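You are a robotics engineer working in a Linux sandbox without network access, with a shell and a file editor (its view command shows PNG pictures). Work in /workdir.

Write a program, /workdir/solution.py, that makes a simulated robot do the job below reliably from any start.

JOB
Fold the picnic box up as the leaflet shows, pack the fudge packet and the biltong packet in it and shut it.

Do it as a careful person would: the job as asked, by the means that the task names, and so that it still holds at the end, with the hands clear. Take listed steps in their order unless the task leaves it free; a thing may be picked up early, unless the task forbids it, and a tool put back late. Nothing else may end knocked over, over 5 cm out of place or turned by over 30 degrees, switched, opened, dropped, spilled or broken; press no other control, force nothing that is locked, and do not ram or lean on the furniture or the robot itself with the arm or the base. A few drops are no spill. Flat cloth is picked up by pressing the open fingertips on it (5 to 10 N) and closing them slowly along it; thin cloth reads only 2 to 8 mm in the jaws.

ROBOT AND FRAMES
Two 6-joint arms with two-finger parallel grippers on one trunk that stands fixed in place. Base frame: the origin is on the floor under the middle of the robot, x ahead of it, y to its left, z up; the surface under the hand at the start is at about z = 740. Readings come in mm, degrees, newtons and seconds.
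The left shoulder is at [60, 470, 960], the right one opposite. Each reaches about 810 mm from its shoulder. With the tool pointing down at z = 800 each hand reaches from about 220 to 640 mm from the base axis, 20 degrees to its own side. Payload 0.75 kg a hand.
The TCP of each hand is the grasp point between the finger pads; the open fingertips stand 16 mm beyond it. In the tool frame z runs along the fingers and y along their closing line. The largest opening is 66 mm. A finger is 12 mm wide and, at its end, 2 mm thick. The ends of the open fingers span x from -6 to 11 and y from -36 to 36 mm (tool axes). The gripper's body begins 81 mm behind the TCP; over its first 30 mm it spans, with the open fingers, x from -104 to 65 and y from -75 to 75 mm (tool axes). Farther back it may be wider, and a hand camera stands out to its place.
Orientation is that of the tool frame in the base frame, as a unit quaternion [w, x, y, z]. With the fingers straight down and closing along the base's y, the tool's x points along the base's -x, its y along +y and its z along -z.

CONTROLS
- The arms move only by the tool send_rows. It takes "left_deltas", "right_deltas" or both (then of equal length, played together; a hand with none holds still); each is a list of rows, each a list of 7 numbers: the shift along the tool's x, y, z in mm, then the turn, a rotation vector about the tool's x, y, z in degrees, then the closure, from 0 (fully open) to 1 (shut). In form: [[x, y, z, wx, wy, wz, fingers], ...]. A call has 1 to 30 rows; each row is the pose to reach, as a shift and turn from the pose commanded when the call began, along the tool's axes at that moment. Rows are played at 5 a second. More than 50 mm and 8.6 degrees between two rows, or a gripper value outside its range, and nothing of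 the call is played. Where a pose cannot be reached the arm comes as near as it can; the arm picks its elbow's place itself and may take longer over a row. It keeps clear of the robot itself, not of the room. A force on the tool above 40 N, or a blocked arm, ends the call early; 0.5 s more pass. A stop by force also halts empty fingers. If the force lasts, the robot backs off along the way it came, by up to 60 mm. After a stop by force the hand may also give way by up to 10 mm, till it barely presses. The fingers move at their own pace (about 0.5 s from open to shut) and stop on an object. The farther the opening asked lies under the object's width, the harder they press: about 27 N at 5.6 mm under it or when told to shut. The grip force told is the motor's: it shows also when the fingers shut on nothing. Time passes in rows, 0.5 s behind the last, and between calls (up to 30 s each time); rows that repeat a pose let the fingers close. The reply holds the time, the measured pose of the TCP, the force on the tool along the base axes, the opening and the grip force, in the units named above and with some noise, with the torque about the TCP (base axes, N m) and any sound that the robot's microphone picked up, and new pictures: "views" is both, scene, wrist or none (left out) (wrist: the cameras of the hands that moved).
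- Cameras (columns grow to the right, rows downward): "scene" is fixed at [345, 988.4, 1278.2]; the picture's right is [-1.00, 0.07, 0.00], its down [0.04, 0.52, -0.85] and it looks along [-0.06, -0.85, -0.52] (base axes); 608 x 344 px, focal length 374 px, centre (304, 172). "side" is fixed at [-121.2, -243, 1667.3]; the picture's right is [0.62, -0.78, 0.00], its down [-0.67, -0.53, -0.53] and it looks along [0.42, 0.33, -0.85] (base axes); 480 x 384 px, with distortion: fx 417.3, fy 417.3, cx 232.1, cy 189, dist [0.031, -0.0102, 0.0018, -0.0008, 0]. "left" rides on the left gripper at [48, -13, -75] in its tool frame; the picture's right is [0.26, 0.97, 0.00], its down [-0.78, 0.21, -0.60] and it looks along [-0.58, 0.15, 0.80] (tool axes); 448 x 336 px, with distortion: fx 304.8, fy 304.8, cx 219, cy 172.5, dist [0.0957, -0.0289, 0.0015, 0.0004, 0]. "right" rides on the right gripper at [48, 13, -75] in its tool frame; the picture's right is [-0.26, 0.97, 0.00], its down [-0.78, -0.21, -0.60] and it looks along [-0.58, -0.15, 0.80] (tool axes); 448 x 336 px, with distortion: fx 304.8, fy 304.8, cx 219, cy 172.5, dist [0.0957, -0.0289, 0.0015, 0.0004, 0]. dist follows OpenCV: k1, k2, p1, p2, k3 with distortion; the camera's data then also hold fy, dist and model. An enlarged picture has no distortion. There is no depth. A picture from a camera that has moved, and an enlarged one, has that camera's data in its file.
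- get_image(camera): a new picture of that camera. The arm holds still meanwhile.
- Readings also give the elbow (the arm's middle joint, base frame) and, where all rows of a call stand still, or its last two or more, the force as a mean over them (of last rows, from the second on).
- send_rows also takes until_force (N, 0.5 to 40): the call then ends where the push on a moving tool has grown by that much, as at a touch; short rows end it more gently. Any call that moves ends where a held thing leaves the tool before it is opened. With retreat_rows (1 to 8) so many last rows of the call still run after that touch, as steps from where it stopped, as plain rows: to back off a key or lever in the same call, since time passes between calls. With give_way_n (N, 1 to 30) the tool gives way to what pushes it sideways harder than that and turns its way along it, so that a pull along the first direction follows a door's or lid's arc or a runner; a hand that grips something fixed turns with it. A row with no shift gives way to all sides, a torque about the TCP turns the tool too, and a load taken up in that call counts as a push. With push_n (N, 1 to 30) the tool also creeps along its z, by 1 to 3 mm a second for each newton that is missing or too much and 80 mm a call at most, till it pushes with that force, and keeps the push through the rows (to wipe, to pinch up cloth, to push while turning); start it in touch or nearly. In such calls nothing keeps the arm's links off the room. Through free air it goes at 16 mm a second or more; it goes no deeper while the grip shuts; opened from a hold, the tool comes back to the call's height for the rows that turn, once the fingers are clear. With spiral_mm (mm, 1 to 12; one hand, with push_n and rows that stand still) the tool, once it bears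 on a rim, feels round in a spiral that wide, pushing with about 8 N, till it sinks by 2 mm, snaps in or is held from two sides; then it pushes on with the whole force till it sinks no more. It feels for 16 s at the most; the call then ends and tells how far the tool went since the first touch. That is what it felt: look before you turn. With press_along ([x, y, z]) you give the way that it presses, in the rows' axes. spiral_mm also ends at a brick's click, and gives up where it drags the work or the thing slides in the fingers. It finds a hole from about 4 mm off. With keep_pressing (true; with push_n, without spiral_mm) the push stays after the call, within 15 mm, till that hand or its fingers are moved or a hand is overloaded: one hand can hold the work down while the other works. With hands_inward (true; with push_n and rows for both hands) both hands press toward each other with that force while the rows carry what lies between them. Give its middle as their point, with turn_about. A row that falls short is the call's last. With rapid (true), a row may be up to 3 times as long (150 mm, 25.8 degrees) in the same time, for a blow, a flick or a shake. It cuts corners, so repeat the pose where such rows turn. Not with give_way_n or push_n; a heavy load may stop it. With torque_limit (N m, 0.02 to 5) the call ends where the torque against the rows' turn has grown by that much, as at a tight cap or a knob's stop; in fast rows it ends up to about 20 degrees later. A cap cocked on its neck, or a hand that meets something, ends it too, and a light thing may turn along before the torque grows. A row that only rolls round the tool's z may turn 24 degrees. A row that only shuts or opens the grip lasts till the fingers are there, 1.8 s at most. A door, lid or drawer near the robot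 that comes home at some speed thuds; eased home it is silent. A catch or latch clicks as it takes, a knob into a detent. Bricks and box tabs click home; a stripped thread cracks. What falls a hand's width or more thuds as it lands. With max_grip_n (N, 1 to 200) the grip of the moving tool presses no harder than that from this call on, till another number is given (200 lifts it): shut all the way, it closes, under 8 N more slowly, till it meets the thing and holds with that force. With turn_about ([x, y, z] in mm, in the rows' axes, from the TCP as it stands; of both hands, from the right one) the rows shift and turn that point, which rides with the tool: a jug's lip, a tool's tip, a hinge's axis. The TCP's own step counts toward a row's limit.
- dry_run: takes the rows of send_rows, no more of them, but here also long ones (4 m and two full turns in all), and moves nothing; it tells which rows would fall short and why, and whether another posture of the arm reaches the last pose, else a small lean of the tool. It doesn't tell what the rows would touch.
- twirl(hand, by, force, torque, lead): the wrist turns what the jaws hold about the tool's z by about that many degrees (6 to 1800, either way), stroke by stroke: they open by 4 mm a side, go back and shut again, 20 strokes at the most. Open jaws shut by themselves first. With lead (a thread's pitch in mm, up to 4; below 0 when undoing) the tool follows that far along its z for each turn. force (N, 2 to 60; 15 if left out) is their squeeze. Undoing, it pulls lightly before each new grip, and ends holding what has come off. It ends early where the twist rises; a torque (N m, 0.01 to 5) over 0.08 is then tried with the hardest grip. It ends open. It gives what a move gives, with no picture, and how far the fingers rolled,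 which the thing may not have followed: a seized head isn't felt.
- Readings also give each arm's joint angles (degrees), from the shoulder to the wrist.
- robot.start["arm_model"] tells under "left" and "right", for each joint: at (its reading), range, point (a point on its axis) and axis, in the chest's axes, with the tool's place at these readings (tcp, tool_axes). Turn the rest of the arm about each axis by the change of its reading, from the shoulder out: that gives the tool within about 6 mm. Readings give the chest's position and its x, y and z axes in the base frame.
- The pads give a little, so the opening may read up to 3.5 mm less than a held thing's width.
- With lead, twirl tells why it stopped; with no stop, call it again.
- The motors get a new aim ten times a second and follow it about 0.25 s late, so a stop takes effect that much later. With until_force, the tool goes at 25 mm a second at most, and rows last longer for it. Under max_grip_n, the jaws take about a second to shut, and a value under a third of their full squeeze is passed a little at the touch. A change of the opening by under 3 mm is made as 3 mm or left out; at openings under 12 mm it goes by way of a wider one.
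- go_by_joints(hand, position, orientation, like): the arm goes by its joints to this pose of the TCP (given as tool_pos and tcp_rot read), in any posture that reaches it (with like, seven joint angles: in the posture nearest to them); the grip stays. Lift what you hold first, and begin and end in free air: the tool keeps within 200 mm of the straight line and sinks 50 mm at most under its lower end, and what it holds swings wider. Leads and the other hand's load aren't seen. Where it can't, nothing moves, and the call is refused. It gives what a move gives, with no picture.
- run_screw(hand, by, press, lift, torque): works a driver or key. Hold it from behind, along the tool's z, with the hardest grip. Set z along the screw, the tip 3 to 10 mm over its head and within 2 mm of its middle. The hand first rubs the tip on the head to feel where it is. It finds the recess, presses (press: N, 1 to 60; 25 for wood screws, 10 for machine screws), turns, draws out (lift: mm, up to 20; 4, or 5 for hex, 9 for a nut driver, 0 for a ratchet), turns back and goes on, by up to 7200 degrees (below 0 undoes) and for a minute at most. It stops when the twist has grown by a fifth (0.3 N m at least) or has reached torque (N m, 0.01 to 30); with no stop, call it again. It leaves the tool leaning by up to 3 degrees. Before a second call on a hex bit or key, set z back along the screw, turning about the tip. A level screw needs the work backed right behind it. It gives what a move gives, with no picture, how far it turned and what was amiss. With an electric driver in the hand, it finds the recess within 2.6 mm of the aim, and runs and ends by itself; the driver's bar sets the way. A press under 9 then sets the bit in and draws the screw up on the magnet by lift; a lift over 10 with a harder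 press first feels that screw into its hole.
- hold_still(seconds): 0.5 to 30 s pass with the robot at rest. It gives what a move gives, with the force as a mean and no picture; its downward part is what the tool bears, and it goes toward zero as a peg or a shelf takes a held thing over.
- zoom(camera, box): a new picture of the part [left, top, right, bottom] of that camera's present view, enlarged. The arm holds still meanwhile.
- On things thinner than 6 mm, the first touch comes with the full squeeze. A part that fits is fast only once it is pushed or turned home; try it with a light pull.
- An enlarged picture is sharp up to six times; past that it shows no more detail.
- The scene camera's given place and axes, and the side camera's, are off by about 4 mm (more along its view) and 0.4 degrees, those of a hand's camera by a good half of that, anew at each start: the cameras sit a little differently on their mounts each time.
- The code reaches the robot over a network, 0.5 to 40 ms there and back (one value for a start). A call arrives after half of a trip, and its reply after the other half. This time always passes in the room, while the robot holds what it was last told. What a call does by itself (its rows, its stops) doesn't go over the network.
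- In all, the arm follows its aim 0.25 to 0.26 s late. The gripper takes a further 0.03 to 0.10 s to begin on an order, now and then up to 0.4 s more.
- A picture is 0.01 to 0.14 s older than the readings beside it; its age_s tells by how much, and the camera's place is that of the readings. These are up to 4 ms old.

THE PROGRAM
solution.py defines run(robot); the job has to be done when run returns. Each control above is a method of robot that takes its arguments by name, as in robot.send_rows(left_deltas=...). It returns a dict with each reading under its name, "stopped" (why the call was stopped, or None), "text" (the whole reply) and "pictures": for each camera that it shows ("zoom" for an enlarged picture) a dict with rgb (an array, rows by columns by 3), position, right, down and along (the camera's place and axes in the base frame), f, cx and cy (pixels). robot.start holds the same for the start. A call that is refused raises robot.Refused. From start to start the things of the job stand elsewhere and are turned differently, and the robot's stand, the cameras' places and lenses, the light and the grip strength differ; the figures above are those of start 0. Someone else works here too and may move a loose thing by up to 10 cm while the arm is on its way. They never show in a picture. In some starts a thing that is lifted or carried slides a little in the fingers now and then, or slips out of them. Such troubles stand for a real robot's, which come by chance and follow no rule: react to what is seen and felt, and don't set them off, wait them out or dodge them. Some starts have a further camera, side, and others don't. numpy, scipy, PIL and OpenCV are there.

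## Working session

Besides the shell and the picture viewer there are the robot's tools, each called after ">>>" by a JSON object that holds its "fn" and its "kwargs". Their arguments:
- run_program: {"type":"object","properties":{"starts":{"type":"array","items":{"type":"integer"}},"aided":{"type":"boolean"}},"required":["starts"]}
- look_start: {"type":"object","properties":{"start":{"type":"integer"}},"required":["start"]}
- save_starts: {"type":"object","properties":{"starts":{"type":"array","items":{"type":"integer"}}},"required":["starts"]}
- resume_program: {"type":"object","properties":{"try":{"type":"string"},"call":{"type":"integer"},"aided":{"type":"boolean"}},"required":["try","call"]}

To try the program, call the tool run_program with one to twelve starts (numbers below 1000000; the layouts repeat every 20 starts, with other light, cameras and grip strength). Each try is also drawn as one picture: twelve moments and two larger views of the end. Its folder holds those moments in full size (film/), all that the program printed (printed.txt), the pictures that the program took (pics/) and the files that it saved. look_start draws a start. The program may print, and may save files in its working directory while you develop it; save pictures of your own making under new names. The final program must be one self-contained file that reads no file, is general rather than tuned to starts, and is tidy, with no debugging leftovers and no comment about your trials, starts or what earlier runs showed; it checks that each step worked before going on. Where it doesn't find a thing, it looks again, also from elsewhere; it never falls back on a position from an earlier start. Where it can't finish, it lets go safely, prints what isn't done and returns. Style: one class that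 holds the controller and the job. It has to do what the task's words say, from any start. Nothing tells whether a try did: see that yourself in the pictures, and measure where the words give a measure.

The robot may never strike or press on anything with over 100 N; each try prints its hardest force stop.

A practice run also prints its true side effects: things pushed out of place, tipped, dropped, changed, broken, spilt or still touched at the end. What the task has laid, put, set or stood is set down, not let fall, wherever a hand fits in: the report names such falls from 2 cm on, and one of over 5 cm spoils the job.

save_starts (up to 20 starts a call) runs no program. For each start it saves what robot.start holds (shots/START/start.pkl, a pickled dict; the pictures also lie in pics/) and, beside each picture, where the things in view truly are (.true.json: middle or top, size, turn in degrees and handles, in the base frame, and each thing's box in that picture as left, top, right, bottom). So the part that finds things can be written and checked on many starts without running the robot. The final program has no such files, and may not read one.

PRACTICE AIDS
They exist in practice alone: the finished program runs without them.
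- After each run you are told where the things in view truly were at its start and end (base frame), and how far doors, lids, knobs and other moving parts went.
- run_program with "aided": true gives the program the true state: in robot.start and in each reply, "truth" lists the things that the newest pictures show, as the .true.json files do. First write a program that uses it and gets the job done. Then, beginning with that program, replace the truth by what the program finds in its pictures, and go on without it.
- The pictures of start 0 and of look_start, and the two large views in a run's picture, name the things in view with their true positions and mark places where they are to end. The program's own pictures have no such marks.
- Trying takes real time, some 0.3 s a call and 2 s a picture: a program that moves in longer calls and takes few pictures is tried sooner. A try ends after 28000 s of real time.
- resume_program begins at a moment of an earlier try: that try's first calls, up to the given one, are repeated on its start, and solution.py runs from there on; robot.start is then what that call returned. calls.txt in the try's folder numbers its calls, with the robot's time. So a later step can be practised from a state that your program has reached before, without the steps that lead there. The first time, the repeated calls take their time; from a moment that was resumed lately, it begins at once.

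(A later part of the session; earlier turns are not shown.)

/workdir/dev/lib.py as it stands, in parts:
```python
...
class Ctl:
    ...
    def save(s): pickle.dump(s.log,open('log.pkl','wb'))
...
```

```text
truly, at the start (base frame, mm): picnic box middle [259.0, 76.0, 741.0], turned 12.0 degrees; fudge packet middle [234.0, -258.0, 751.0], turned -68.0 degrees; picnic box inside top [259.0, 78.0, 743.0], turned 12.0 degrees; biltong packet middle [379.0, -287.0, 751.0], turned -66.0 degrees; picnic box front wall middle [285.0, -39.0, 741.0], turned to -0.0 degrees (shut 90.0, open 0.0); picnic box right side middle [370.0, 100.0, 741.0], turned to -0.0 degrees (shut 90.0, open 0.0); picnic box wall top middle [291.0, -68.0, 741.0], turned to -0.0 degrees (shut 90.0, open 0.0); picnic box right front ear middle [395.0, -14.0, 741.0], turned to -0.0 degrees (shut 90.0, open 0.0); picnic box left side middle [149.0, 52.0, 741.0], turned to 0.0 degrees (shut 90.0, open 0.0); soap mould leaflet middle [576.0, -176.0, 873.0], turned 90.0 degrees; picnic box inner wall middle [297.0, -97.0, 741.0], turned to -0.0 degrees (shut 90.0, open 0.0); picnic box back wall middle [234.0, 192.0, 741.0], turned to -0.0 degrees (shut 90.0, open 0.0); picnic box left front ear middle [174.0, -63.0, 741.0], turned to -0.0 degrees (shut 90.0, open 0.0); picnic box right back ear middle [344.0, 215.0, 741.0], turned to 0.0 degrees (shut 90.0, open 0.0); picnic box lid middle [210.0, 302.0, 741.0], turned to 0.0 degrees (shut 90.0, open 0.0); picnic box right lid wing middle [309.0, 328.0, 741.0], turned to 0.0 degrees (shut 90.0, open 0.0)
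truly, at the end (base frame, mm): picnic box middle [365.0, -52.0, 741.0], turned -1.0 degrees; fudge packet middle [332.0, -51.0, 754.0], turned -91.0 degrees; picnic box inside top [365.0, -50.0, 743.0], turned -1.0 degrees; biltong packet middle [396.0, -53.0, 754.0], turned -91.0 degrees; picnic box wall top middle [364.0, -140.0, 795.0], turned to 81.4 degrees (shut 90.0, open 0.0); picnic box back wall middle [366.0, 41.0, 768.0], turned to 87.7 degrees (shut 90.0, open 0.0); picnic box lid middle [365.0, -45.0, 795.0], turned to 92.1 degrees (shut 90.0, open 0.0); picnic box lid flap middle [364.0, -132.0, 773.0], turned to 87.7 degrees (shut 90.0, open 0.0); picnic box front wall middle [364.0, -144.0, 768.0], turned to 89.5 degrees (shut 90.0, open 0.0); picnic box right back ear middle [423.0, 35.0, 767.0], turned to 91.7 degrees (shut 90.0, open 0.0); picnic box inner wall middle [364.0, -136.0, 769.0], turned to 97.8 degrees (shut 90.0, open 0.0); picnic box left front ear middle [307.0, -140.0, 768.0], turned to 89.6 degrees (shut 90.0, open 0.0); picnic box right front ear middle [421.0, -141.0, 767.0], turned to 89.6 degrees (shut 90.0, open 0.0); picnic box left lid wing middle [285.0, -48.0, 774.0], turned to 95.3 degrees (shut 90.0, open 0.0); picnic box right lid wing middle [444.0, -49.0, 774.0], turned to 98.1 degrees (shut 90.0, open 0.0); picnic box left side middle [279.0, -51.0, 768.0], turned to 90.6 degrees (shut 90.0, open 0.0)
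truly, parts that move: picnic box front wall turns from 90 (shut) to 0 (open) degrees: -0 at the start, -0 to 90.8 on the way, 89.5 at the end; picnic box right side turns from 90 (shut) to 0 (open) degrees: -0 at the start, -0 to 161.5 on the way, 91.4 at the end; picnic box wall top turns from 90 (shut) to 0 (open) degrees: -0 at the start, -0.5 to 98.2 on the way, 81.4 at the end; picnic box right front ear turns from 90 (shut) to 0 (open) degrees: -0 at the start, -78.9 to 172 on the way, 89.6 at the end; picnic box left side turns from 90 (shut) to 0 (open) degrees: 0 at the start, 0 to 161 on the way, 90.6 at the end; picnic box inner wall turns from 90 (shut) to 0 (open) degrees: -0 at the start, -0.3 to 110.1 on the way, 97.8 at the end; picnic box back wall turns from 90 (shut) to 0 (open) degrees: -0 at the start, -0 to 90.5 on the way, 87.7 at the end; picnic box left front ear turns from 90 (shut) to 0 (open) degrees: -0 at the start, -78.5 to 172 on the way, 89.6 at the end
The box is folded, packed and shut.

start 1009: the program ran to its end; ended at 976 s after 524 calls; force stops 0; side effects: none; picture: runs/060_start1009/film.png
truly, at the start (base frame, mm): picnic box middle [361.0, 187.0, 741.0], turned 13.0 degrees; fudge packet middle [318.0, -131.0, 751.0], turned -92.0 degrees; picnic box inside top [361.0, 189.0, 743.0], turned 13.0 degrees; biltong packet middle [416.0, -178.0, 751.0], turned -120.0 degrees; picnic box left front ear middle [277.0, 48.0, 741.0], turned to -0.0 degrees (shut 90.0, open 0.0); picnic box inner wall middle [401.0, 14.0, 741.0], turned to 0.0 degrees (shut 90.0, open 0.0); picnic box wall top middle [394.0, 43.0, 741.0], turned to -0.0 degrees (shut 90.0, open 0.0); picnic box front wall middle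 [387.0, 72.0, 741.0], turned to -0.0 degrees (shut 90.0, open 0.0); picnic box back wall middle [335.0, 303.0, 741.0], turned to -0.0 degrees (shut 90.0, open 0.0); picnic box right side middle [472.0, 212.0, 741.0], turned to 0.0 degrees (shut 90.0, open 0.0); picnic box left side middle [251.0, 162.0, 741.0], turned to 0.0 degrees (shut 90.0, open 0.0); picnic box right back ear middle [445.0, 327.0, 741.0], turned to 0.0 degrees (shut 90.0, open 0.0); picnic box left back ear middle [225.0, 277.0, 741.0], turned to 0.0 degrees (shut 90.0, open 0.0); picnic box right front ear middle [498.0, 98.0, 741.0], turned to -0.0 degrees (shut 90.0, open 0.0); picnic box leaflet middle [624.0, 311.0, 873.0], turned -90.0 degrees; picnic box lid middle [310.0, 413.0, 741.0], turned to 0.0 degrees (shut 90.0, open 0.0)
truly, at the end (base frame, mm): picnic box middle [373.0, -49.0, 741.0], turned 0.0 degrees; fudge packet middle [338.0, -49.0, 754.0], turned -89.0 degrees; picnic box inside top [373.0, -47.0, 743.0], turned 0.0 degrees; biltong packet middle [404.0, -47.0, 754.0], turned -90.0 degrees; picnic box wall top middle [373.0, -138.0, 795.0], turned to 82.2 degrees (shut 90.0, open 0.0); picnic box back wall middle [372.0, 43.0, 768.0], turned to 88.2 degrees (shut 90.0, open 0.0); picnic box lid middle [372.0, -42.0, 792.0], turned to 93.5 degrees (shut 90.0, open 0.0); picnic box front wall middle [373.0, -141.0, 768.0], turned to 89.5 degrees (shut 90.0, open 0.0); picnic box left back ear middle [315.0, 37.0, 768.0], turned to 94.1 degrees (shut 90.0, open 0.0); picnic box right back ear middle [429.0, 38.0, 768.0], turned to 92.7 degrees (shut 90.0, open 0.0); picnic box inner wall middle [373.0, -134.0, 769.0], turned to 97.0 degrees (shut 90.0, open 0.0); picnic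 box lid flap middle [373.0, -129.0, 768.0], turned to 86.4 degrees (shut 90.0, open 0.0); picnic box left front ear middle [316.0, -138.0, 768.0], turned to 89.6 degrees (shut 90.0, open 0.0); picnic box right front ear middle [429.0, -137.0, 768.0], turned to 89.6 degrees (shut 90.0, open 0.0); picnic box left lid wing middle [293.0, -45.0, 771.0], turned to 97.1 degrees (shut 90.0, open 0.0); picnic box right lid wing middle [452.0, -45.0, 771.0], turned to 96.7 degrees (shut 90.0, open 0.0)
truly, parts that move: picnic box left front ear turns from 90 (shut) to 0 (open) degrees: -0 at the start, -78.8 to 172 on the way, 89.6 at the end; picnic box inner wall turns from 90 (shut) to 0 (open) degrees: 0 at the start, -1.6 to 109.2 on the way, 97 at the end; picnic box wall top turns from 90 (shut) to 0 (open) degrees: -0 at the start, -0 to 98.3 on the way, 82.2 at the end; picnic box front wall turns from 90 (shut) to 0 (open) degrees: -0 at the start, -0 to 90.7 on the way, 89.5 at the end; picnic box back wall turns from 90 (shut) to 0 (open) degrees: -0 at the start, -0 to 90.6 on the way, 88.2 at the end; picnic box right side turns from 90 (shut) to 0 (open) degrees: 0 at the start, 0 to 161.4 on the way, 90.8 at the end; picnic box left side turns from 90 (shut) to 0 (open) degrees: 0 at the start, 0 to 161.1 on the way, 90.4 at the end; picnic box right back ear turns from 90 (shut) to 0 (open) degrees: 0 at the start, -78.9 to 172 on the way, 92.7 at the end
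The box is folded, packed and shut.

start 1010: the program ran to its end; ended at 939 s after 502 calls; force stops 0; side effects: none; picture: runs/060_start1010/film.png
truly, at the start (base frame, mm): picnic box middle [367.0, 135.0, 741.0], turned -14.0 degrees; fudge packet middle [364.0, -205.0, 751.0], turned -103.0 degrees; picnic box inside top [368.0, 137.0, 743.0], turned -14.0 degrees; biltong packet middle [491.0, -265.0, 751.0], turned -20.0 degrees; picnic box left side middle [257.0, 162.0, 741.0], turned to -0.0 degrees (shut 90.0, open 0.0); picnic box front wall middle [339.0, 20.0, 741.0], turned to -0.0 degrees (shut 90.0, open 0.0); picnic box wall top middle [331.0, -9.0, 741.0], turned to -0.0 degrees (shut 90.0, open 0.0); picnic box left front ear middle [229.0, 48.0, 741.0], turned to -0.0 degrees (shut 90.0, open 0.0); picnic box right side middle [477.0, 108.0, 741.0], turned to 0.0 degrees (shut 90.0, open 0.0); picnic box back wall middle [396.0, 250.0, 741.0], turned to -0.0 degrees (shut 90.0, open 0.0); picnic box inner wall middle [324.0, -37.0, 741.0], turned to -0.0 degrees (shut 90.0, open 0.0); picnic box right front ear middle [449.0, -6.0, 741.0], turned to -0.0 degrees (shut 90.0, open 0.0); picnic box left back ear middle [286.0, 277.0, 741.0], turned to 0.0 degrees (shut 90.0, open 0.0); picnic box right back ear middle [505.0, 222.0, 741.0], turned to 0.0 degrees (shut 90.0, open 0.0); picnic box lid middle [423.0, 360.0, 741.0], turned to 0.0 degrees (shut 90.0, open 0.0); picnic box left lid wing middle [324.0, 388.0, 741.0], turned to 0.0 degrees (shut 90.0, open 0.0)
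truly, at the end (base frame, mm): picnic box middle [373.0, -49.0, 741.0], turned 0.0 degrees; fudge packet middle [339.0, -49.0, 754.0], turned -89.0 degrees; picnic box inside top [372.0, -48.0, 743.0], turned 0.0 degrees; biltong packet middle [405.0, -50.0, 754.0], turned 90.0 degrees; picnic box wall top middle [373.0, -138.0, 795.0], turned to 80.9 degrees (shut 90.0, open 0.0); picnic box back wall middle [372.0, 43.0, 768.0], turned to 88.7 degrees (shut 90.0, open 0.0); picnic box lid middle [372.0, -43.0, 795.0], turned to 90.8 degrees (shut 90.0, open 0.0); picnic box left back ear middle [315.0, 33.0, 768.0], turned to 100.0 degrees (shut 90.0, open 0.0); picnic box right back ear middle [430.0, 34.0, 768.0], turned to 99.9 degrees (shut 90.0, open 0.0); picnic box lid flap middle [373.0, -130.0, 774.0], turned to 89.1 degrees (shut 90.0, open 0.0); picnic box front wall middle [373.0, -141.0, 768.0], turned to 89.5 degrees (shut 90.0, open 0.0); picnic box inner wall middle [373.0, -134.0, 769.0], turned to 98.2 degrees (shut 90.0, open 0.0); picnic box right front ear middle [430.0, -138.0, 768.0], turned to 89.6 degrees (shut 90.0, open 0.0); picnic box left front ear middle [316.0, -138.0, 768.0], turned to 89.6 degrees (shut 90.0, open 0.0); picnic box left lid wing middle [293.0, -47.0, 775.0], turned to 96.8 degrees (shut 90.0, open 0.0); picnic box right lid wing middle [452.0, -47.0, 775.0], turned to 95.8 degrees (shut 90.0, open 0.0)
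truly, parts that move: picnic box left side turns from 90 (shut) to 0 (open) degrees: -0 at the start, -0 to 160.9 on the way, 90.4 at the end; picnic box front wall turns from 90 (shut) to 0 (open) degrees: -0 at the start, -0 to 90.6 on the way, 89.5 at the end; picnic box wall top turns from 90 (shut) to 0 (open) degrees: -0 at the start, -0 to 98.3 on the way, 80.9 at the end; picnic box left front ear turns from 90 (shut) to 0 (open) degrees: -0 at the start, -78.2 to 172 on the way, 89.6 at the end; picnic box right side turns from 90 (shut) to 0 (open) degrees: 0 at the start, 0 to 161.3 on the way, 90.4 at the end; picnic box back wall turns from 90 (shut) to 0 (open) degrees: -0 at the start, -0 to 90.8 on the way, 88.7 at the end; picnic box inner wall turns from 90 (shut) to 0 (open) degrees: -0 at the start, -1.6 to 110.9 on the way, 98.2 at the end; picnic box right front ear turns from 90 (shut) to 0 (open) degrees: -0 at the start, -78.9 to 172 on the way, 89.6 at the end
The box is folded, packed and shut.

start 1011: the program ran to its end; ended at 967 s after 514 calls; force stops 0; side effects: none; picture: runs/060_start1011/film.png
truly, at the start (base frame, mm): picnic box middle [354.0, 186.0, 741.0], turned 4.0 degrees; fudge packet middle [262.0, -77.0, 751.0], turned -112.0 degrees; picnic box inside top [354.0, 188.0, 743.0], turned 4.0 degrees; biltong packet middle [377.0, -180.0, 751.0], turned 68.0 degrees; picnic box inner wall middle [367.0, 9.0, 741.0], turned to -0.0 degrees (shut 90.0, open 0.0); picnic box wall top middle [365.0, 39.0, 741.0], turned to -0.0 degrees (shut 90.0, open 0.0); picnic box front wall middle [363.0, 68.0, 741.0], turned to -0.0 degrees (shut 90.0, open 0.0); picnic box left front ear middle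 [250.0, 60.0, 741.0], turned to -0.0 degrees (shut 90.0, open 0.0); picnic box left side middle [241.0, 178.0, 741.0], turned to 0.0 degrees (shut 90.0, open 0.0); picnic box right front ear middle [475.0, 78.0, 741.0], turned to -0.0 degrees (shut 90.0, open 0.0); picnic box back wall middle [344.0, 304.0, 741.0], turned to -0.0 degrees (shut 90.0, open 0.0); soap mould leaflet middle [626.0, -76.0, 873.0], turned 90.0 degrees; picnic box left back ear middle [232.0, 295.0, 741.0], turned to 0.0 degrees (shut 90.0, open 0.0); picnic box right side middle [466.0, 195.0, 741.0], turned to 0.0 degrees (shut 90.0, open 0.0); picnic box right back ear middle [457.0, 312.0, 741.0], turned to 0.0 degrees (shut 90.0, open 0.0); picnic box lid middle [336.0, 417.0, 741.0], turned to 0.0 degrees (shut 90.0, open 0.0)
truly, at the end (base frame, mm): picnic box middle [364.0, -56.0, 741.0], turned -1.0 degrees; fudge packet middle [333.0, -59.0, 754.0], turned -91.0 degrees; picnic box inside top [364.0, -54.0, 743.0], turned -1.0 degrees; biltong packet middle [397.0, -56.0, 754.0], turned 89.0 degrees; picnic box wall top middle [363.0, -144.0, 795.0], turned to 80.3 degrees (shut 90.0, open 0.0); picnic box back wall middle [366.0, 37.0, 768.0], turned to 87.9 degrees (shut 90.0, open 0.0); picnic box lid middle [364.0, -49.0, 794.0], turned to 92.2 degrees (shut 90.0, open 0.0); picnic box front wall middle [363.0, -147.0, 768.0], turned to 89.6 degrees (shut 90.0, open 0.0); picnic box right back ear middle [422.0, 30.0, 767.0], turned to 93.1 degrees (shut 90.0, open 0.0); picnic box left back ear middle [308.0, 32.0, 768.0], turned to 92.4 degrees (shut 90.0, open 0.0); picnic box lid flap middle [363.0, -136.0, 772.0], turned to 87.6 degrees (shut 90.0, open 0.0); picnic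 box inner wall middle [363.0, -140.0, 770.0], turned to 98.8 degrees (shut 90.0, open 0.0); picnic box right front ear middle [419.0, -145.0, 767.0], turned to 89.6 degrees (shut 90.0, open 0.0); picnic box left front ear middle [306.0, -143.0, 768.0], turned to 89.6 degrees (shut 90.0, open 0.0); picnic box right lid wing middle [444.0, -54.0, 774.0], turned to 95.0 degrees (shut 90.0, open 0.0); picnic box left lid wing middle [284.0, -51.0, 774.0], turned to 95.3 degrees (shut 90.0, open 0.0)
truly, parts that move: picnic box inner wall turns from 90 (shut) to 0 (open) degrees: -0 at the start, -0.1 to 110.6 on the way, 98.8 at the end; picnic box wall top turns from 90 (shut) to 0 (open) degrees: -0 at the start, -0.2 to 97.4 on the way, 80.3 at the end; picnic box front wall turns from 90 (shut) to 0 (open) degrees: -0 at the start, -0 to 90.8 on the way, 89.6 at the end; picnic box left front ear turns from 90 (shut) to 0 (open) degrees: -0 at the start, -78.4 to 172 on the way, 89.6 at the end; picnic box left side turns from 90 (shut) to 0 (open) degrees: 0 at the start, 0 to 161 on the way, 90 at the end; picnic box right front ear turns from 90 (shut) to 0 (open) degrees: -0 at the start, -78.9 to 172 on the way, 89.6 at the end; picnic box back wall turns from 90 (shut) to 0 (open) degrees: -0 at the start, -0.1 to 90.6 on the way, 87.9 at the end; picnic box left back ear turns from 90 (shut) to 0 (open) degrees: 0 at the start, -78.4 to 172 on the way, 92.4 at the end
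The box is folded, packed and shut.
```

View /workdir/runs/060_start1001/film.png

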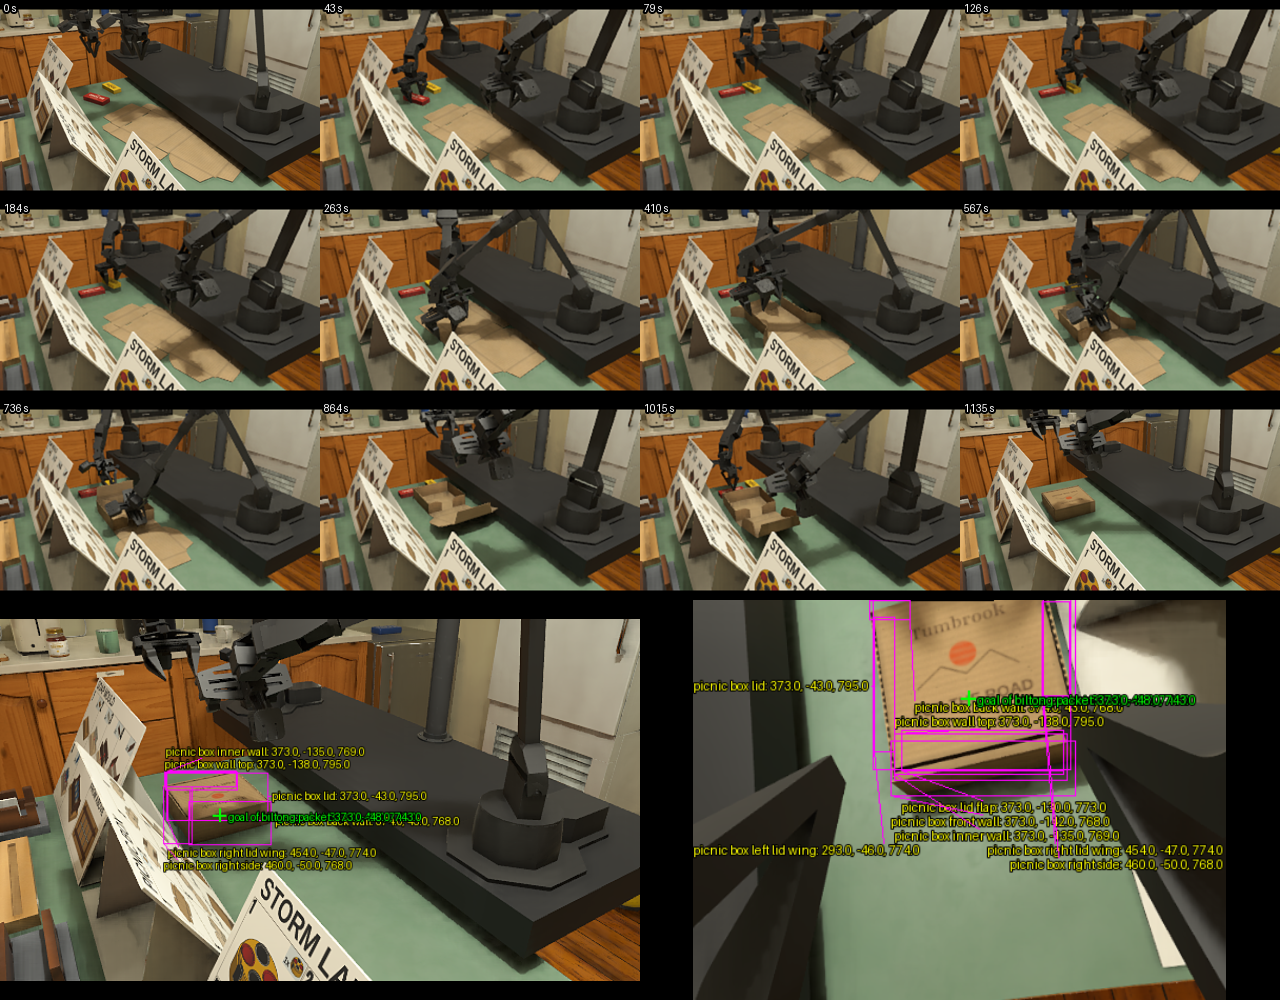

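```bash
cd /workdir; ls runs/060_start1001 runs/060_start1001/film; head -5 runs/060_start1001/calls.txt | cut -c1-250; ls keep; find . -iname "*leaflet*" | head; python3 -c "
from PIL import Image
print(Image.open('runs/060_start1001/film.png').size)"
```

```text
runs/060_start1001:
calls.txt
film
film.png
pics
printed.txt
solution.py

runs/060_start1001/film:
00_0s.png
01_43s.png
02_79s.png
03_126s.png
04_184s.png
05_263s.png
06_410s.png
07_567s.png
08_736s.png
09_864s.png
10_1015s.png
11_1135s.png
1 0.8 s go_by_joints
2 1.5 s go_by_joints
3 3.4 s send_rows
4 7.1 s send_rows
5 12.9 s send_rows
solution_060.py
solution_pre_wrap.py
src_055
src_056
src_057
src_059
src_060
src_060pre
(1280, 1000)
```

```bash
cd /workdir && cat > dev/ends.py <<'E'
import sys,glob
from PIL import Image,ImageDraw
runs=sorted(glob.glob(f'/workdir/runs/{sys.argv[1]}_*'))
W,H=400,300
sheet=Image.new('RGB',(W*4,H*((len(runs)+3)//4)))
for i,r in enumerate(runs):
    p=sorted(glob.glob(r+'/pics/*_right.png'),key=lambda f:int(f.split('/')[-1].split('_')[0]))
    im=Image.open(p[-2]).convert('RGB').resize((W,H)); ImageDraw.Draw(im).text((4,4),r[-9:],fill=(255,255,0)); sheet.paste(im,(i%4*W,i//4*H))
sheet.save('/tmp/ends.png')
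E
ls runs/060_start1001/pics | tail -6; python3 dev/ends.py 060; ls; ls *.png notes* 2>/dev/null | head -20
```

```text
665_right.json
665_right.png
666_left.json
666_left.png
666_right.json
666_right.png
__pycache__
dev
keep
pics
runs
shots
solution.py
src
start0
```

View /tmp/ends.png

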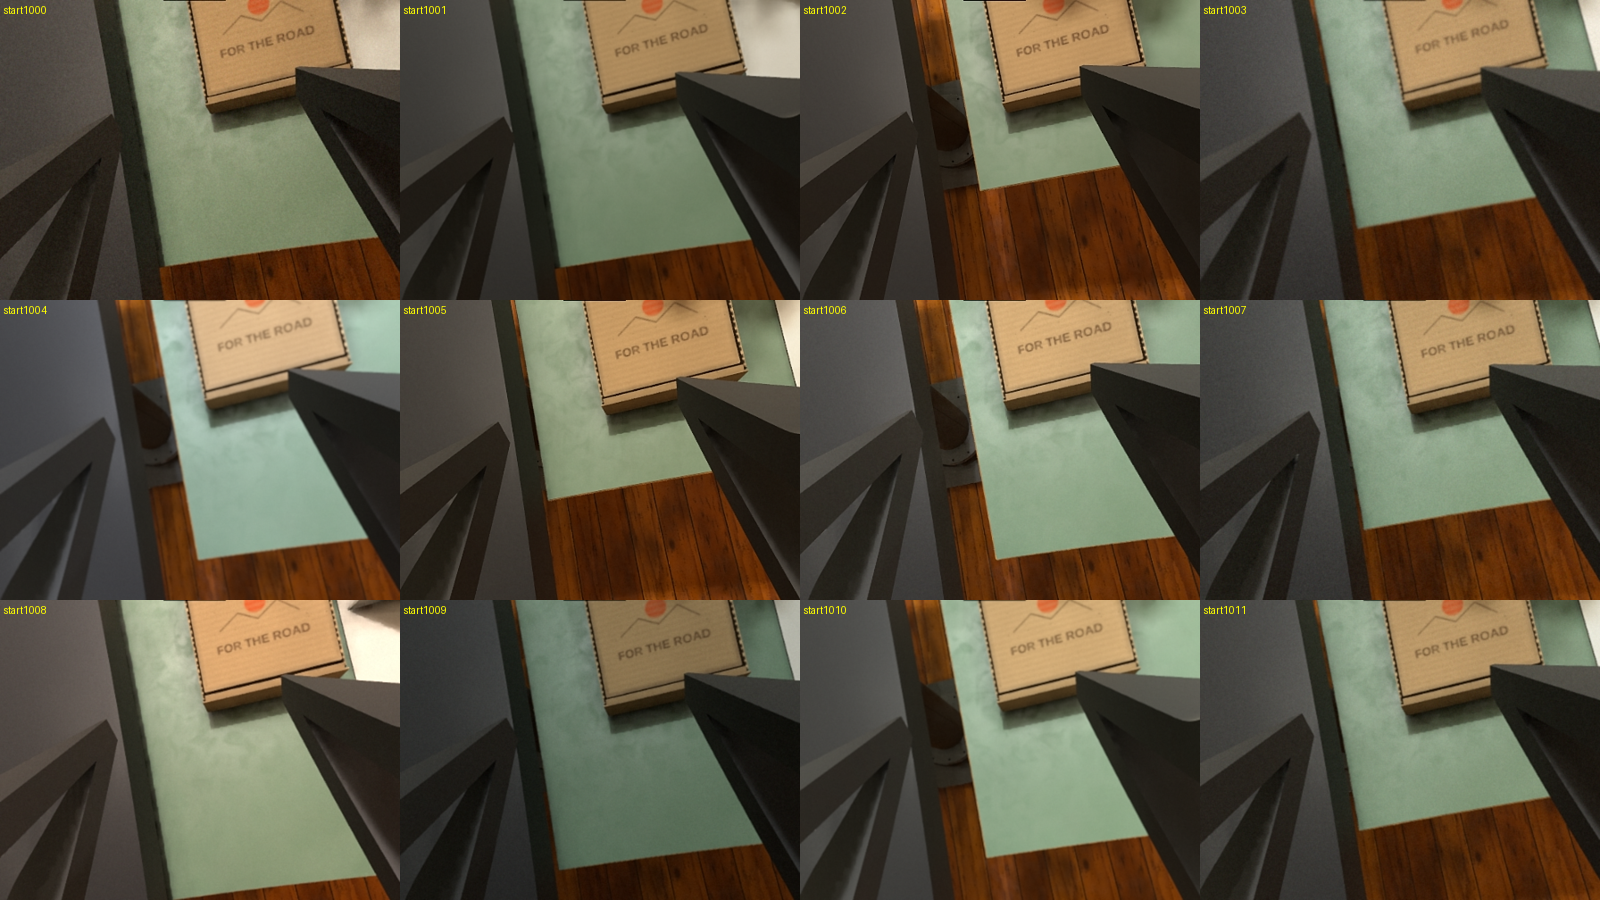

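```bash
cd /workdir; cat runs/060_start10*/calls.txt | cut -d' ' -f4- | sed -E 's/[0-9]+(\.[0-9]+)?/N/g' | sort | uniq -c | sort -rn | head -20
```

```text
   6110 send_rows
     84 hold_still
     54 go_by_joints
```

>>> {"fn": "run_program", "kwargs": {"starts": [1012,1013,1014,1015,1016,1017,1018,1019,2020,2021,2028,2037]}}

```text
start 1012: the program ran to its end; ended at 973 s after 511 calls; force stops 0; side effects: none; picture: runs/061_start1012/film.png
truly, at the start (base frame, mm): picnic box middle [375.0, 124.0, 741.0], turned 8.0 degrees; fudge packet middle [304.0, -193.0, 751.0], turned -94.0 degrees; picnic box inside top [375.0, 126.0, 743.0], turned 8.0 degrees; biltong packet middle [424.0, -258.0, 751.0], turned 177.0 degrees; picnic box front wall middle [391.0, 7.0, 741.0], turned to -0.0 degrees (shut 90.0, open 0.0); picnic box left side middle [263.0, 109.0, 741.0], turned to 0.0 degrees (shut 90.0, open 0.0); picnic box wall top middle [395.0, -22.0, 741.0], turned to -0.0 degrees (shut 90.0, open 0.0); picnic box left front ear middle [279.0, -7.0, 741.0], turned to -0.0 degrees (shut 90.0, open 0.0); picnic box inner wall middle [399.0, -51.0, 741.0], turned to -0.0 degrees (shut 90.0, open 0.0); picnic box right side middle [487.0, 140.0, 741.0], turned to 0.0 degrees (shut 90.0, open 0.0); picnic box right front ear middle [503.0, 23.0, 741.0], turned to -0.0 degrees (shut 90.0, open 0.0); picnic box back wall middle [359.0, 242.0, 741.0], turned to -0.0 degrees (shut 90.0, open 0.0); picnic box left back ear middle [247.0, 226.0, 741.0], turned to 0.0 degrees (shut 90.0, open 0.0); picnic box right back ear middle [471.0, 256.0, 741.0], turned to 0.0 degrees (shut 90.0, open 0.0); soap mould leaflet middle [676.0, -126.0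, 873.0], turned 90.0 degrees; picnic box lid middle [344.0, 354.0, 741.0], turned to 0.0 degrees (shut 90.0, open 0.0)
truly, at the end (base frame, mm): picnic box middle [374.0, -52.0, 741.0], turned -1.0 degrees; fudge packet middle [339.0, -52.0, 754.0], turned -91.0 degrees; picnic box inside top [374.0, -50.0, 743.0], turned -1.0 degrees; biltong packet middle [406.0, -51.0, 754.0], turned -91.0 degrees; picnic box wall top middle [373.0, -140.0, 795.0], turned to 79.9 degrees (shut 90.0, open 0.0); picnic box back wall middle [375.0, 40.0, 768.0], turned to 88.5 degrees (shut 90.0, open 0.0); picnic box lid middle [374.0, -46.0, 795.0], turned to 91.5 degrees (shut 90.0, open 0.0); picnic box right back ear middle [432.0, 34.0, 768.0], turned to 94.1 degrees (shut 90.0, open 0.0); picnic box left back ear middle [317.0, 33.0, 768.0], turned to 97.5 degrees (shut 90.0, open 0.0); picnic box lid flap middle [373.0, -132.0, 773.0], turned to 88.5 degrees (shut 90.0, open 0.0); picnic box front wall middle [373.0, -144.0, 768.0], turned to 89.6 degrees (shut 90.0, open 0.0); picnic box inner wall middle [373.0, -137.0, 770.0], turned to 99.2 degrees (shut 90.0, open 0.0); picnic box right front ear middle [430.0, -141.0, 768.0], turned to 89.6 degrees (shut 90.0, open 0.0); picnic box left front ear middle [316.0, -140.0, 768.0], turned to 89.6 degrees (shut 90.0, open 0.0); picnic box right lid wing middle [454.0, -50.0, 774.0], turned to 96.4 degrees (shut 90.0, open 0.0); picnic box left lid wing middle [294.0, -48.0, 774.0], turned to 96.1 degrees (shut 90.0, open 0.0)
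truly, parts that move: picnic box front wall turns from 90 (shut) to 0 (open) degrees: -0 at the start, -0 to 90.6 on the way, 89.6 at the end; picnic box left side turns from 90 (shut) to 0 (open) degrees: 0 at the start, 0 to 161 on the way, 89.9 at the end; picnic box wall top turns from 90 (shut) to 0 (open) degrees: -0 at the start, -1.3 to 97.8 on the way, 79.9 at the end; picnic box left front ear turns from 90 (shut) to 0 (open) degrees: -0 at the start, -78.6 to 172 on the way, 89.6 at the end; picnic box inner wall turns from 90 (shut) to 0 (open) degrees: -0 at the start, -1.2 to 110.3 on the way, 99.2 at the end; picnic box right side turns from 90 (shut) to 0 (open) degrees: 0 at the start, 0 to 161.1 on the way, 90 at the end; picnic box right front ear turns from 90 (shut) to 0 (open) degrees: -0 at the start, -78.9 to 172 on the way, 89.6 at the end; picnic box back wall turns from 90 (shut) to 0 (open) degrees: -0 at the start, -0 to 90.7 on the way, 88.5 at the end
The box is folded, packed and shut.

start 1013: the program ran to its end; ended at 901 s after 478 calls; force stops 0; side effects: none; picture: runs/061_start1013/film.png
truly, at the start (base frame, mm): picnic box middle [371.0, 88.0, 741.0], turned -17.0 degrees; fudge packet middle [321.0, -250.0, 751.0], turned -107.0 degrees; picnic box inside top [372.0, 90.0, 743.0], turned -17.0 degrees; biltong packet middle [411.0, -328.0, 751.0], turned 89.0 degrees; picnic box left side middle [263.0, 122.0, 741.0], turned to 0.0 degrees (shut 90.0, open 0.0); picnic box front wall middle [336.0, -25.0, 741.0], turned to 0.0 degrees (shut 90.0, open 0.0); picnic box back wall middle [407.0, 201.0, 741.0], turned to -0.0 degrees (shut 90.0, open 0.0); picnic box right side middle [479.0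, 54.0, 741.0], turned to 0.0 degrees (shut 90.0, open 0.0); picnic box wall top middle [327.0, -53.0, 741.0], turned to -0.0 degrees (shut 90.0, open 0.0); picnic box left front ear middle [228.0, 10.0, 741.0], turned to 0.0 degrees (shut 90.0, open 0.0); picnic box left back ear middle [299.0, 234.0, 741.0], turned to 0.0 degrees (shut 90.0, open 0.0); picnic box inner wall middle [318.0, -81.0, 741.0], turned to -0.0 degrees (shut 90.0, open 0.0); picnic box right front ear middle [444.0, -58.0, 741.0], turned to 0.0 degrees (shut 90.0, open 0.0); picnic box right back ear middle [514.0, 166.0, 741.0], turned to 0.0 degrees (shut 90.0, open 0.0); picnic box lid middle [440.0, 309.0, 741.0], turned to -0.0 degrees (shut 90.0, open 0.0); picnic box left lid wing middle [343.0, 343.0, 741.0], turned to 0.0 degrees (shut 90.0, open 0.0)
truly, at the end (base frame, mm): picnic box middle [375.0, -56.0, 741.0], turned -1.0 degrees; fudge packet middle [341.0, -52.0, 754.0], turned -92.0 degrees; picnic box inside top [375.0, -54.0, 743.0], turned -1.0 degrees; biltong packet middle [406.0, -55.0, 754.0], turned 88.0 degrees; picnic box wall top middle [374.0, -144.0, 795.0], turned to 81.7 degrees (shut 90.0, open 0.0); picnic box back wall middle [377.0, 37.0, 768.0], turned to 87.8 degrees (shut 90.0, open 0.0); picnic box lid middle [375.0, -49.0, 794.0], turned to 92.2 degrees (shut 90.0, open 0.0); picnic box front wall middle [374.0, -147.0, 768.0], turned to 89.5 degrees (shut 90.0, open 0.0); picnic box lid flap middle [374.0, -136.0, 772.0], turned to 87.6 degrees (shut 90.0, open 0.0); picnic box left back ear middle [320.0, 32.0, 768.0], turned to 92.1 degrees (shut 90.0, open 0.0); picnic box inner wall middle [374.0, -140.0, 769.0], turned to 97.4 degrees (shut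 90.0, open 0.0); picnic box right back ear middle [433.0, 30.0, 768.0], turned to 92.4 degrees (shut 90.0, open 0.0); picnic box left front ear middle [317.0, -143.0, 768.0], turned to 89.6 degrees (shut 90.0, open 0.0); picnic box right front ear middle [430.0, -145.0, 768.0], turned to 89.6 degrees (shut 90.0, open 0.0); picnic box left lid wing middle [295.0, -51.0, 774.0], turned to 95.5 degrees (shut 90.0, open 0.0); picnic box right lid wing middle [456.0, -54.0, 774.0], turned to 94.5 degrees (shut 90.0, open 0.0)
truly, parts that move: picnic box left side turns from 90 (shut) to 0 (open) degrees: 0 at the start, 0 to 161.1 on the way, 90.3 at the end; picnic box front wall turns from 90 (shut) to 0 (open) degrees: 0 at the start, 0 to 90.6 on the way, 89.5 at the end; picnic box back wall turns from 90 (shut) to 0 (open) degrees: -0 at the start, -0.1 to 90.5 on the way, 87.8 at the end; picnic box right side turns from 90 (shut) to 0 (open) degrees: 0 at the start, 0 to 161.1 on the way, 90.9 at the end; picnic box wall top turns from 90 (shut) to 0 (open) degrees: -0 at the start, -1.4 to 97.9 on the way, 81.7 at the end; picnic box left front ear turns from 90 (shut) to 0 (open) degrees: 0 at the start, -78.7 to 172 on the way, 89.6 at the end; picnic box left back ear turns from 90 (shut) to 0 (open) degrees: 0 at the start, -78.7 to 172 on the way, 92.1 at the end; picnic box inner wall turns from 90 (shut) to 0 (open) degrees: -0 at the start, -1.3 to 109.5 on the way, 97.4 at the end
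The box is folded, packed and shut.

start 1014: the program ran to its end; ended at 932 s after 481 calls; force stops 0; side effects: none; picture: runs/061_start1014/film.png
truly, at the start (base frame, mm): picnic box middle [333.0, 95.0, 741.0], turned 23.0 degrees; fudge packet middle [293.0, -279.0, 751.0], turned -90.0 degrees; picnic box inside top [333.0, 97.0, 743.0], turned 23.0 degrees; biltong packet middle [406.0, -270.0, 751.0], turned 81.0 degrees; picnic box inner wall middle [403.0, -68.0, 741.0], turned to -0.0 degrees (shut 90.0, open 0.0); picnic box wall top middle [391.0, -41.0, 741.0], turned to -0.0 degrees (shut 90.0, open 0.0); picnic box left front ear middle [275.0, -57.0, 741.0], turned to -0.0 degrees (shut 90.0, open 0.0); picnic box left side middle [229.0, 51.0, 741.0], turned to 0.0 degrees (shut 90.0, open 0.0); picnic box front wall middle [380.0, -14.0, 741.0], turned to -0.0 degrees (shut 90.0, open 0.0); soap mould leaflet middle [626.0, -226.0, 873.0], turned 90.0 degrees; picnic box left back ear middle [183.0, 159.0, 741.0], turned to 0.0 degrees (shut 90.0, open 0.0); picnic box back wall middle [287.0, 204.0, 741.0], turned to -0.0 degrees (shut 90.0, open 0.0); picnic box right side middle [437.0, 140.0, 741.0], turned to -0.0 degrees (shut 90.0, open 0.0); picnic box right front ear middle [483.0, 31.0, 741.0], turned to -0.0 degrees (shut 90.0, open 0.0); picnic box right back ear middle [391.0, 248.0, 741.0], turned to 0.0 degrees (shut 90.0, open 0.0); picnic box left lid wing middle [147.0, 271.0, 741.0], turned to 0.0 degrees (shut 90.0, open 0.0)
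truly, at the end (base frame, mm): picnic box middle [366.0, -42.0, 741.0], turned 1.0 degrees; fudge packet middle [331.0, -39.0, 754.0], turned -89.0 degrees; picnic box inside top [366.0, -40.0, 743.0], turned 1.0 degrees; biltong packet middle [396.0, -39.0, 754.0], turned 90.0 degrees; picnic box wall top middle [367.0, -131.0, 795.0], turned to 81.9 degrees (shut 90.0, open 0.0); picnic box back wall middle [365.0, 50.0, 768.0], turned to 88.6 degrees (shut 90.0, open 0.0); picnic box right back ear middle [422.0, 43.0, 768.0], turned to 98.1 degrees (shut 90.0, open 0.0); picnic box lid middle [366.0, -36.0, 791.0], turned to 93.4 degrees (shut 90.0, open 0.0); picnic box front wall middle [367.0, -134.0, 768.0], turned to 89.5 degrees (shut 90.0, open 0.0); picnic box inner wall middle [367.0, -127.0, 769.0], turned to 97.3 degrees (shut 90.0, open 0.0); picnic box lid flap middle [367.0, -123.0, 766.0], turned to 86.6 degrees (shut 90.0, open 0.0); picnic box left front ear middle [310.0, -131.0, 768.0], turned to 89.6 degrees (shut 90.0, open 0.0); picnic box right front ear middle [424.0, -130.0, 768.0], turned to 89.6 degrees (shut 90.0, open 0.0); picnic box right lid wing middle [445.0, -38.0, 771.0], turned to 97.8 degrees (shut 90.0, open 0.0); picnic box left lid wing middle [285.0, -40.0, 771.0], turned to 94.6 degrees (shut 90.0, open 0.0); picnic box right side middle [452.0, -41.0, 768.0], turned to 90.4 degrees (shut 90.0, open 0.0)
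truly, parts that move: picnic box inner wall turns from 90 (shut) to 0 (open) degrees: -0 at the start, -0 to 109 on the way, 97.3 at the end; picnic box wall top turns from 90 (shut) to 0 (open) degrees: -0 at the start, -0 to 97.8 on the way, 81.9 at the end; picnic box left front ear turns from 90 (shut) to 0 (open) degrees: -0 at the start, -78.8 to 172 on the way, 89.6 at the end; picnic box left side turns from 90 (shut) to 0 (open) degrees: 0 at the start, 0 to 161.1 on the way, 89.8 at the end; picnic box front wall turns from 90 (shut) to 0 (open) degrees: -0 at the start, -0 to 90.6 on the way, 89.5 at the end; picnic box left back ear turns from 90 (shut) to 0 (open) degrees: 0 at the start, -78.8 to 172 on the way, 92.8 at the end; picnic box back wall turns from 90 (shut) to 0 (open) degrees: -0 at the start, -0 to 90.6 on the way, 88.6 at the end; picnic box right side turns from 90 (shut) to 0 (open) degrees: -0 at the start, -0 to 161.5 on the way, 90.4 at the end
The box is folded, packed and shut.

start 1015: the program ran to its end; ended at 933 s after 478 calls; force stops 0; side effects: none; picture: runs/061_start1015/film.png
truly, at the start (base frame, mm): picnic box middle [336.0, 21.0, 741.0], turned 0.0 degrees; fudge packet middle [317.0, -226.0, 751.0], turned -157.0 degrees; picnic box inside top [336.0, 23.0, 743.0], turned 0.0 degrees; biltong packet middle [338.0, -355.0, 751.0], turned -135.0 degrees; soap mould leaflet middle [626.0, -226.0, 873.0], turned 90.0 degrees; picnic box inner wall middle [335.0, -157.0, 741.0], turned to -0.0 degrees (shut 90.0, open 0.0); picnic box wall top middle [335.0, -127.0, 741.0], turned to -0.0 degrees (shut 90.0, open 0.0); picnic box right front ear middle [448.0, -97.0, 741.0], turned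 to -0.0 degrees (shut 90.0, open 0.0); picnic box left side middle [223.0, 22.0, 741.0], turned to 0.0 degrees (shut 90.0, open 0.0); picnic box front wall middle [335.0, -97.0, 741.0], turned to -0.0 degrees (shut 90.0, open 0.0); picnic box back wall middle [337.0, 139.0, 741.0], turned to -0.0 degrees (shut 90.0, open 0.0); picnic box left back ear middle [224.0, 139.0, 741.0], turned to 0.0 degrees (shut 90.0, open 0.0); picnic box left front ear middle [222.0, -96.0, 741.0], turned to -0.0 degrees (shut 90.0, open 0.0); picnic box right side middle [449.0, 20.0, 741.0], turned to 0.0 degrees (shut 90.0, open 0.0); picnic box right back ear middle [450.0, 138.0, 741.0], turned to 0.0 degrees (shut 90.0, open 0.0); picnic box lid middle [337.0, 252.0, 741.0], turned to 0.0 degrees (shut 90.0, open 0.0)
truly, at the end (base frame, mm): picnic box middle [368.0, -54.0, 741.0], turned 0.0 degrees; fudge packet middle [334.0, -55.0, 754.0], turned -90.0 degrees; picnic box inside top [368.0, -52.0, 743.0], turned 0.0 degrees; biltong packet middle [401.0, -56.0, 754.0], turned -90.0 degrees; picnic box wall top middle [367.0, -143.0, 795.0], turned to 81.8 degrees (shut 90.0, open 0.0); picnic box back wall middle [368.0, 38.0, 768.0], turned to 88.5 degrees (shut 90.0, open 0.0); picnic box lid middle [368.0, -48.0, 794.0], turned to 91.8 degrees (shut 90.0, open 0.0); picnic box left back ear middle [311.0, 33.0, 767.0], turned to 93.7 degrees (shut 90.0, open 0.0); picnic box front wall middle [367.0, -146.0, 768.0], turned to 89.5 degrees (shut 90.0, open 0.0); picnic box lid flap middle [367.0, -135.0, 771.0], turned to 88.2 degrees (shut 90.0, open 0.0); picnic box right back ear middle [425.0, 29.0, 767.0], turned to 99.6 degrees (shut 90.0, open 0.0); picnic box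 inner wall middle [367.0, -139.0, 769.0], turned to 97.3 degrees (shut 90.0, open 0.0); picnic box right front ear middle [424.0, -143.0, 767.0], turned to 89.6 degrees (shut 90.0, open 0.0); picnic box left front ear middle [311.0, -142.0, 767.0], turned to 89.6 degrees (shut 90.0, open 0.0); picnic box left lid wing middle [288.0, -51.0, 773.0], turned to 95.6 degrees (shut 90.0, open 0.0); picnic box right lid wing middle [446.0, -52.0, 773.0], turned to 99.4 degrees (shut 90.0, open 0.0)
truly, parts that move: picnic box inner wall turns from 90 (shut) to 0 (open) degrees: -0 at the start, -0.1 to 109 on the way, 97.3 at the end; picnic box wall top turns from 90 (shut) to 0 (open) degrees: -0 at the start, -0 to 97.6 on the way, 81.8 at the end; picnic box right front ear turns from 90 (shut) to 0 (open) degrees: -0 at the start, -78.9 to 172 on the way, 89.6 at the end; picnic box left side turns from 90 (shut) to 0 (open) degrees: 0 at the start, 0 to 161.1 on the way, 91.2 at the end; picnic box front wall turns from 90 (shut) to 0 (open) degrees: -0 at the start, -0 to 90.8 on the way, 89.5 at the end; picnic box back wall turns from 90 (shut) to 0 (open) degrees: -0 at the start, -0.1 to 90.6 on the way, 88.5 at the end; picnic box left back ear turns from 90 (shut) to 0 (open) degrees: 0 at the start, -78.7 to 172 on the way, 93.7 at the end; picnic box left front ear turns from 90 (shut) to 0 (open) degrees: -0 at the start, -78.7 to 172 on the way, 89.6 at the end
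The box is folded, packed and shut.

start 1016: the program ran to its end; ended at 984 s after 509 calls; force stops 1, the hardest at 40 N; side effects: none; picture: runs/061_start1016/film.png
truly, at the start (base frame, mm): picnic box middle [378.0, 150.0, 741.0], turned 30.0 degrees; fudge packet middle [401.0, -290.0, 751.0], turned 172.0 degrees; picnic box inside top [377.0, 152.0, 743.0], turned 30.0 degrees; biltong packet middle [443.0, -144.0, 751.0], turned -18.0 degrees; picnic box back wall middle [319.0, 253.0, 741.0], turned to -0.0 degrees (shut 90.0, open 0.0); picnic box right side middle [476.0, 206.0, 741.0], turned to -0.0 degrees (shut 90.0, open 0.0); picnic box right back ear middle [417.0, 308.0, 741.0], turned to 0.0 degrees (shut 90.0, open 0.0); picnic box left side middle [279.0, 94.0, 741.0], turned to 0.0 degrees (shut 90.0, open 0.0); picnic box left back ear middle [221.0, 196.0, 741.0], turned to 0.0 degrees (shut 90.0, open 0.0); picnic box front wall middle [436.0, 47.0, 741.0], turned to -0.0 degrees (shut 90.0, open 0.0); picnic box lid middle [263.0, 351.0, 741.0], turned to -0.0 degrees (shut 90.0, open 0.0); picnic box right front ear middle [534.0, 104.0, 741.0], turned to -0.0 degrees (shut 90.0, open 0.0); picnic box wall top middle [451.0, 22.0, 741.0], turned to -0.0 degrees (shut 90.0, open 0.0); picnic box right lid wing middle [350.0, 405.0, 741.0], turned to 0.0 degrees (shut 90.0, open 0.0); picnic box left front ear middle [338.0, -8.0, 741.0], turned to -0.0 degrees (shut 90.0, open 0.0); picnic box left lid wing middle [172.0, 303.0, 741.0], turned to 0.0 degrees (shut 90.0, open 0.0)
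truly, at the end (base frame, mm): picnic box middle [373.0, -42.0, 741.0], turned 1.0 degrees; fudge packet middle [338.0, -42.0, 754.0], turned -90.0 degrees; picnic box inside top [373.0, -40.0, 743.0], turned 1.0 degrees; biltong packet middle [406.0, -42.0, 754.0], turned -89.0 degrees; picnic box wall top middle [374.0, -131.0, 795.0], turned to 81.2 degrees (shut 90.0, open 0.0); picnic box back wall middle [372.0, 50.0, 768.0], turned to 88.9 degrees (shut 90.0, open 0.0); picnic box lid middle [373.0, -36.0, 791.0], turned to 93.3 degrees (shut 90.0, open 0.0); picnic box right back ear middle [429.0, 42.0, 768.0], turned to 99.6 degrees (shut 90.0, open 0.0); picnic box left back ear middle [315.0, 40.0, 768.0], turned to 100.6 degrees (shut 90.0, open 0.0); picnic box front wall middle [374.0, -134.0, 768.0], turned to 89.5 degrees (shut 90.0, open 0.0); picnic box inner wall middle [374.0, -127.0, 769.0], turned to 97.9 degrees (shut 90.0, open 0.0); picnic box lid flap middle [373.0, -123.0, 766.0], turned to 86.7 degrees (shut 90.0, open 0.0); picnic box left front ear middle [317.0, -131.0, 768.0], turned to 89.6 degrees (shut 90.0, open 0.0); picnic box right front ear middle [431.0, -130.0, 768.0], turned to 89.6 degrees (shut 90.0, open 0.0); picnic box left lid wing middle [293.0, -39.0, 770.0], turned to 97.0 degrees (shut 90.0, open 0.0); picnic box right lid wing middle [452.0, -38.0, 770.0], turned to 97.0 degrees (shut 90.0, open 0.0)
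truly, parts that move: picnic box back wall turns from 90 (shut) to 0 (open) degrees: -0 at the start, -0.1 to 90.8 on the way, 88.9 at the end; picnic box right side turns from 90 (shut) to 0 (open) degrees: -0 at the start, -0 to 161.9 on the way, 90.2 at the end; picnic box right back ear turns from 90 (shut) to 0 (open) degrees: 0 at the start, -78.9 to 172 on the way, 99.6 at the end; picnic box left side turns from 90 (shut) to 0 (open) degrees: 0 at the start, 0 to 161.4 on the way, 90.8 at the end; picnic box left back ear turns from 90 (shut) to 0 (open) degrees: 0 at the start, -78.9 to 172 on the way, 100.6 at the end; picnic box front wall turns from 90 (shut) to 0 (open) degrees: -0 at the start, -0 to 90.6 on the way, 89.5 at the end; picnic box lid turns from 90 (shut) to 0 (open) degrees: -0 at the start, -0 to 93.3 on the way, 93.3 at the end; picnic box right front ear turns from 90 (shut) to 0 (open) degrees: -0 at the start, -78.9 to 172 on the way, 89.6 at the end
The box is folded, packed and shut.

start 1017: the program ran to its end; ended at 974 s after 521 calls; force stops 0; side effects: none; picture: runs/061_start1017/film.png
truly, at the start (base frame, mm): picnic box middle [400.0, 122.0, 741.0], turned 0.0 degrees; fudge packet middle [361.0, -174.0, 751.0], turned 73.0 degrees; picnic box inside top [400.0, 123.0, 743.0], turned 0.0 degrees; biltong packet middle [479.0, -295.0, 751.0], turned 145.0 degrees; picnic box inner wall middle [400.0, -56.0, 741.0], turned to 0.0 degrees (shut 90.0, open 0.0); picnic box wall top middle [400.0, -27.0, 741.0], turned to -0.0 degrees (shut 90.0, open 0.0); picnic box left side middle [287.0, 121.0, 741.0], turned to -0.0 degrees (shut 90.0, open 0.0); picnic box front wall middle [400.0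, 3.0, 741.0], turned to -0.0 degrees (shut 90.0, open 0.0); picnic box left front ear middle [287.0, 4.0, 741.0], turned to -0.0 degrees (shut 90.0, open 0.0); picnic box left back ear middle [286.0, 239.0, 741.0], turned to 0.0 degrees (shut 90.0, open 0.0); picnic box back wall middle [399.0, 240.0, 741.0], turned to -0.0 degrees (shut 90.0, open 0.0); picnic box right front ear middle [513.0, 4.0, 741.0], turned to -0.0 degrees (shut 90.0, open 0.0); picnic box right side middle [513.0, 122.0, 741.0], turned to 0.0 degrees (shut 90.0, open 0.0); picnic box right back ear middle [513.0, 239.0, 741.0], turned to 0.0 degrees (shut 90.0, open 0.0); picnic box left lid wing middle [296.0, 356.0, 741.0], turned to 0.0 degrees (shut 90.0, open 0.0); picnic box lid middle [399.0, 353.0, 741.0], turned to 0.0 degrees (shut 90.0, open 0.0)
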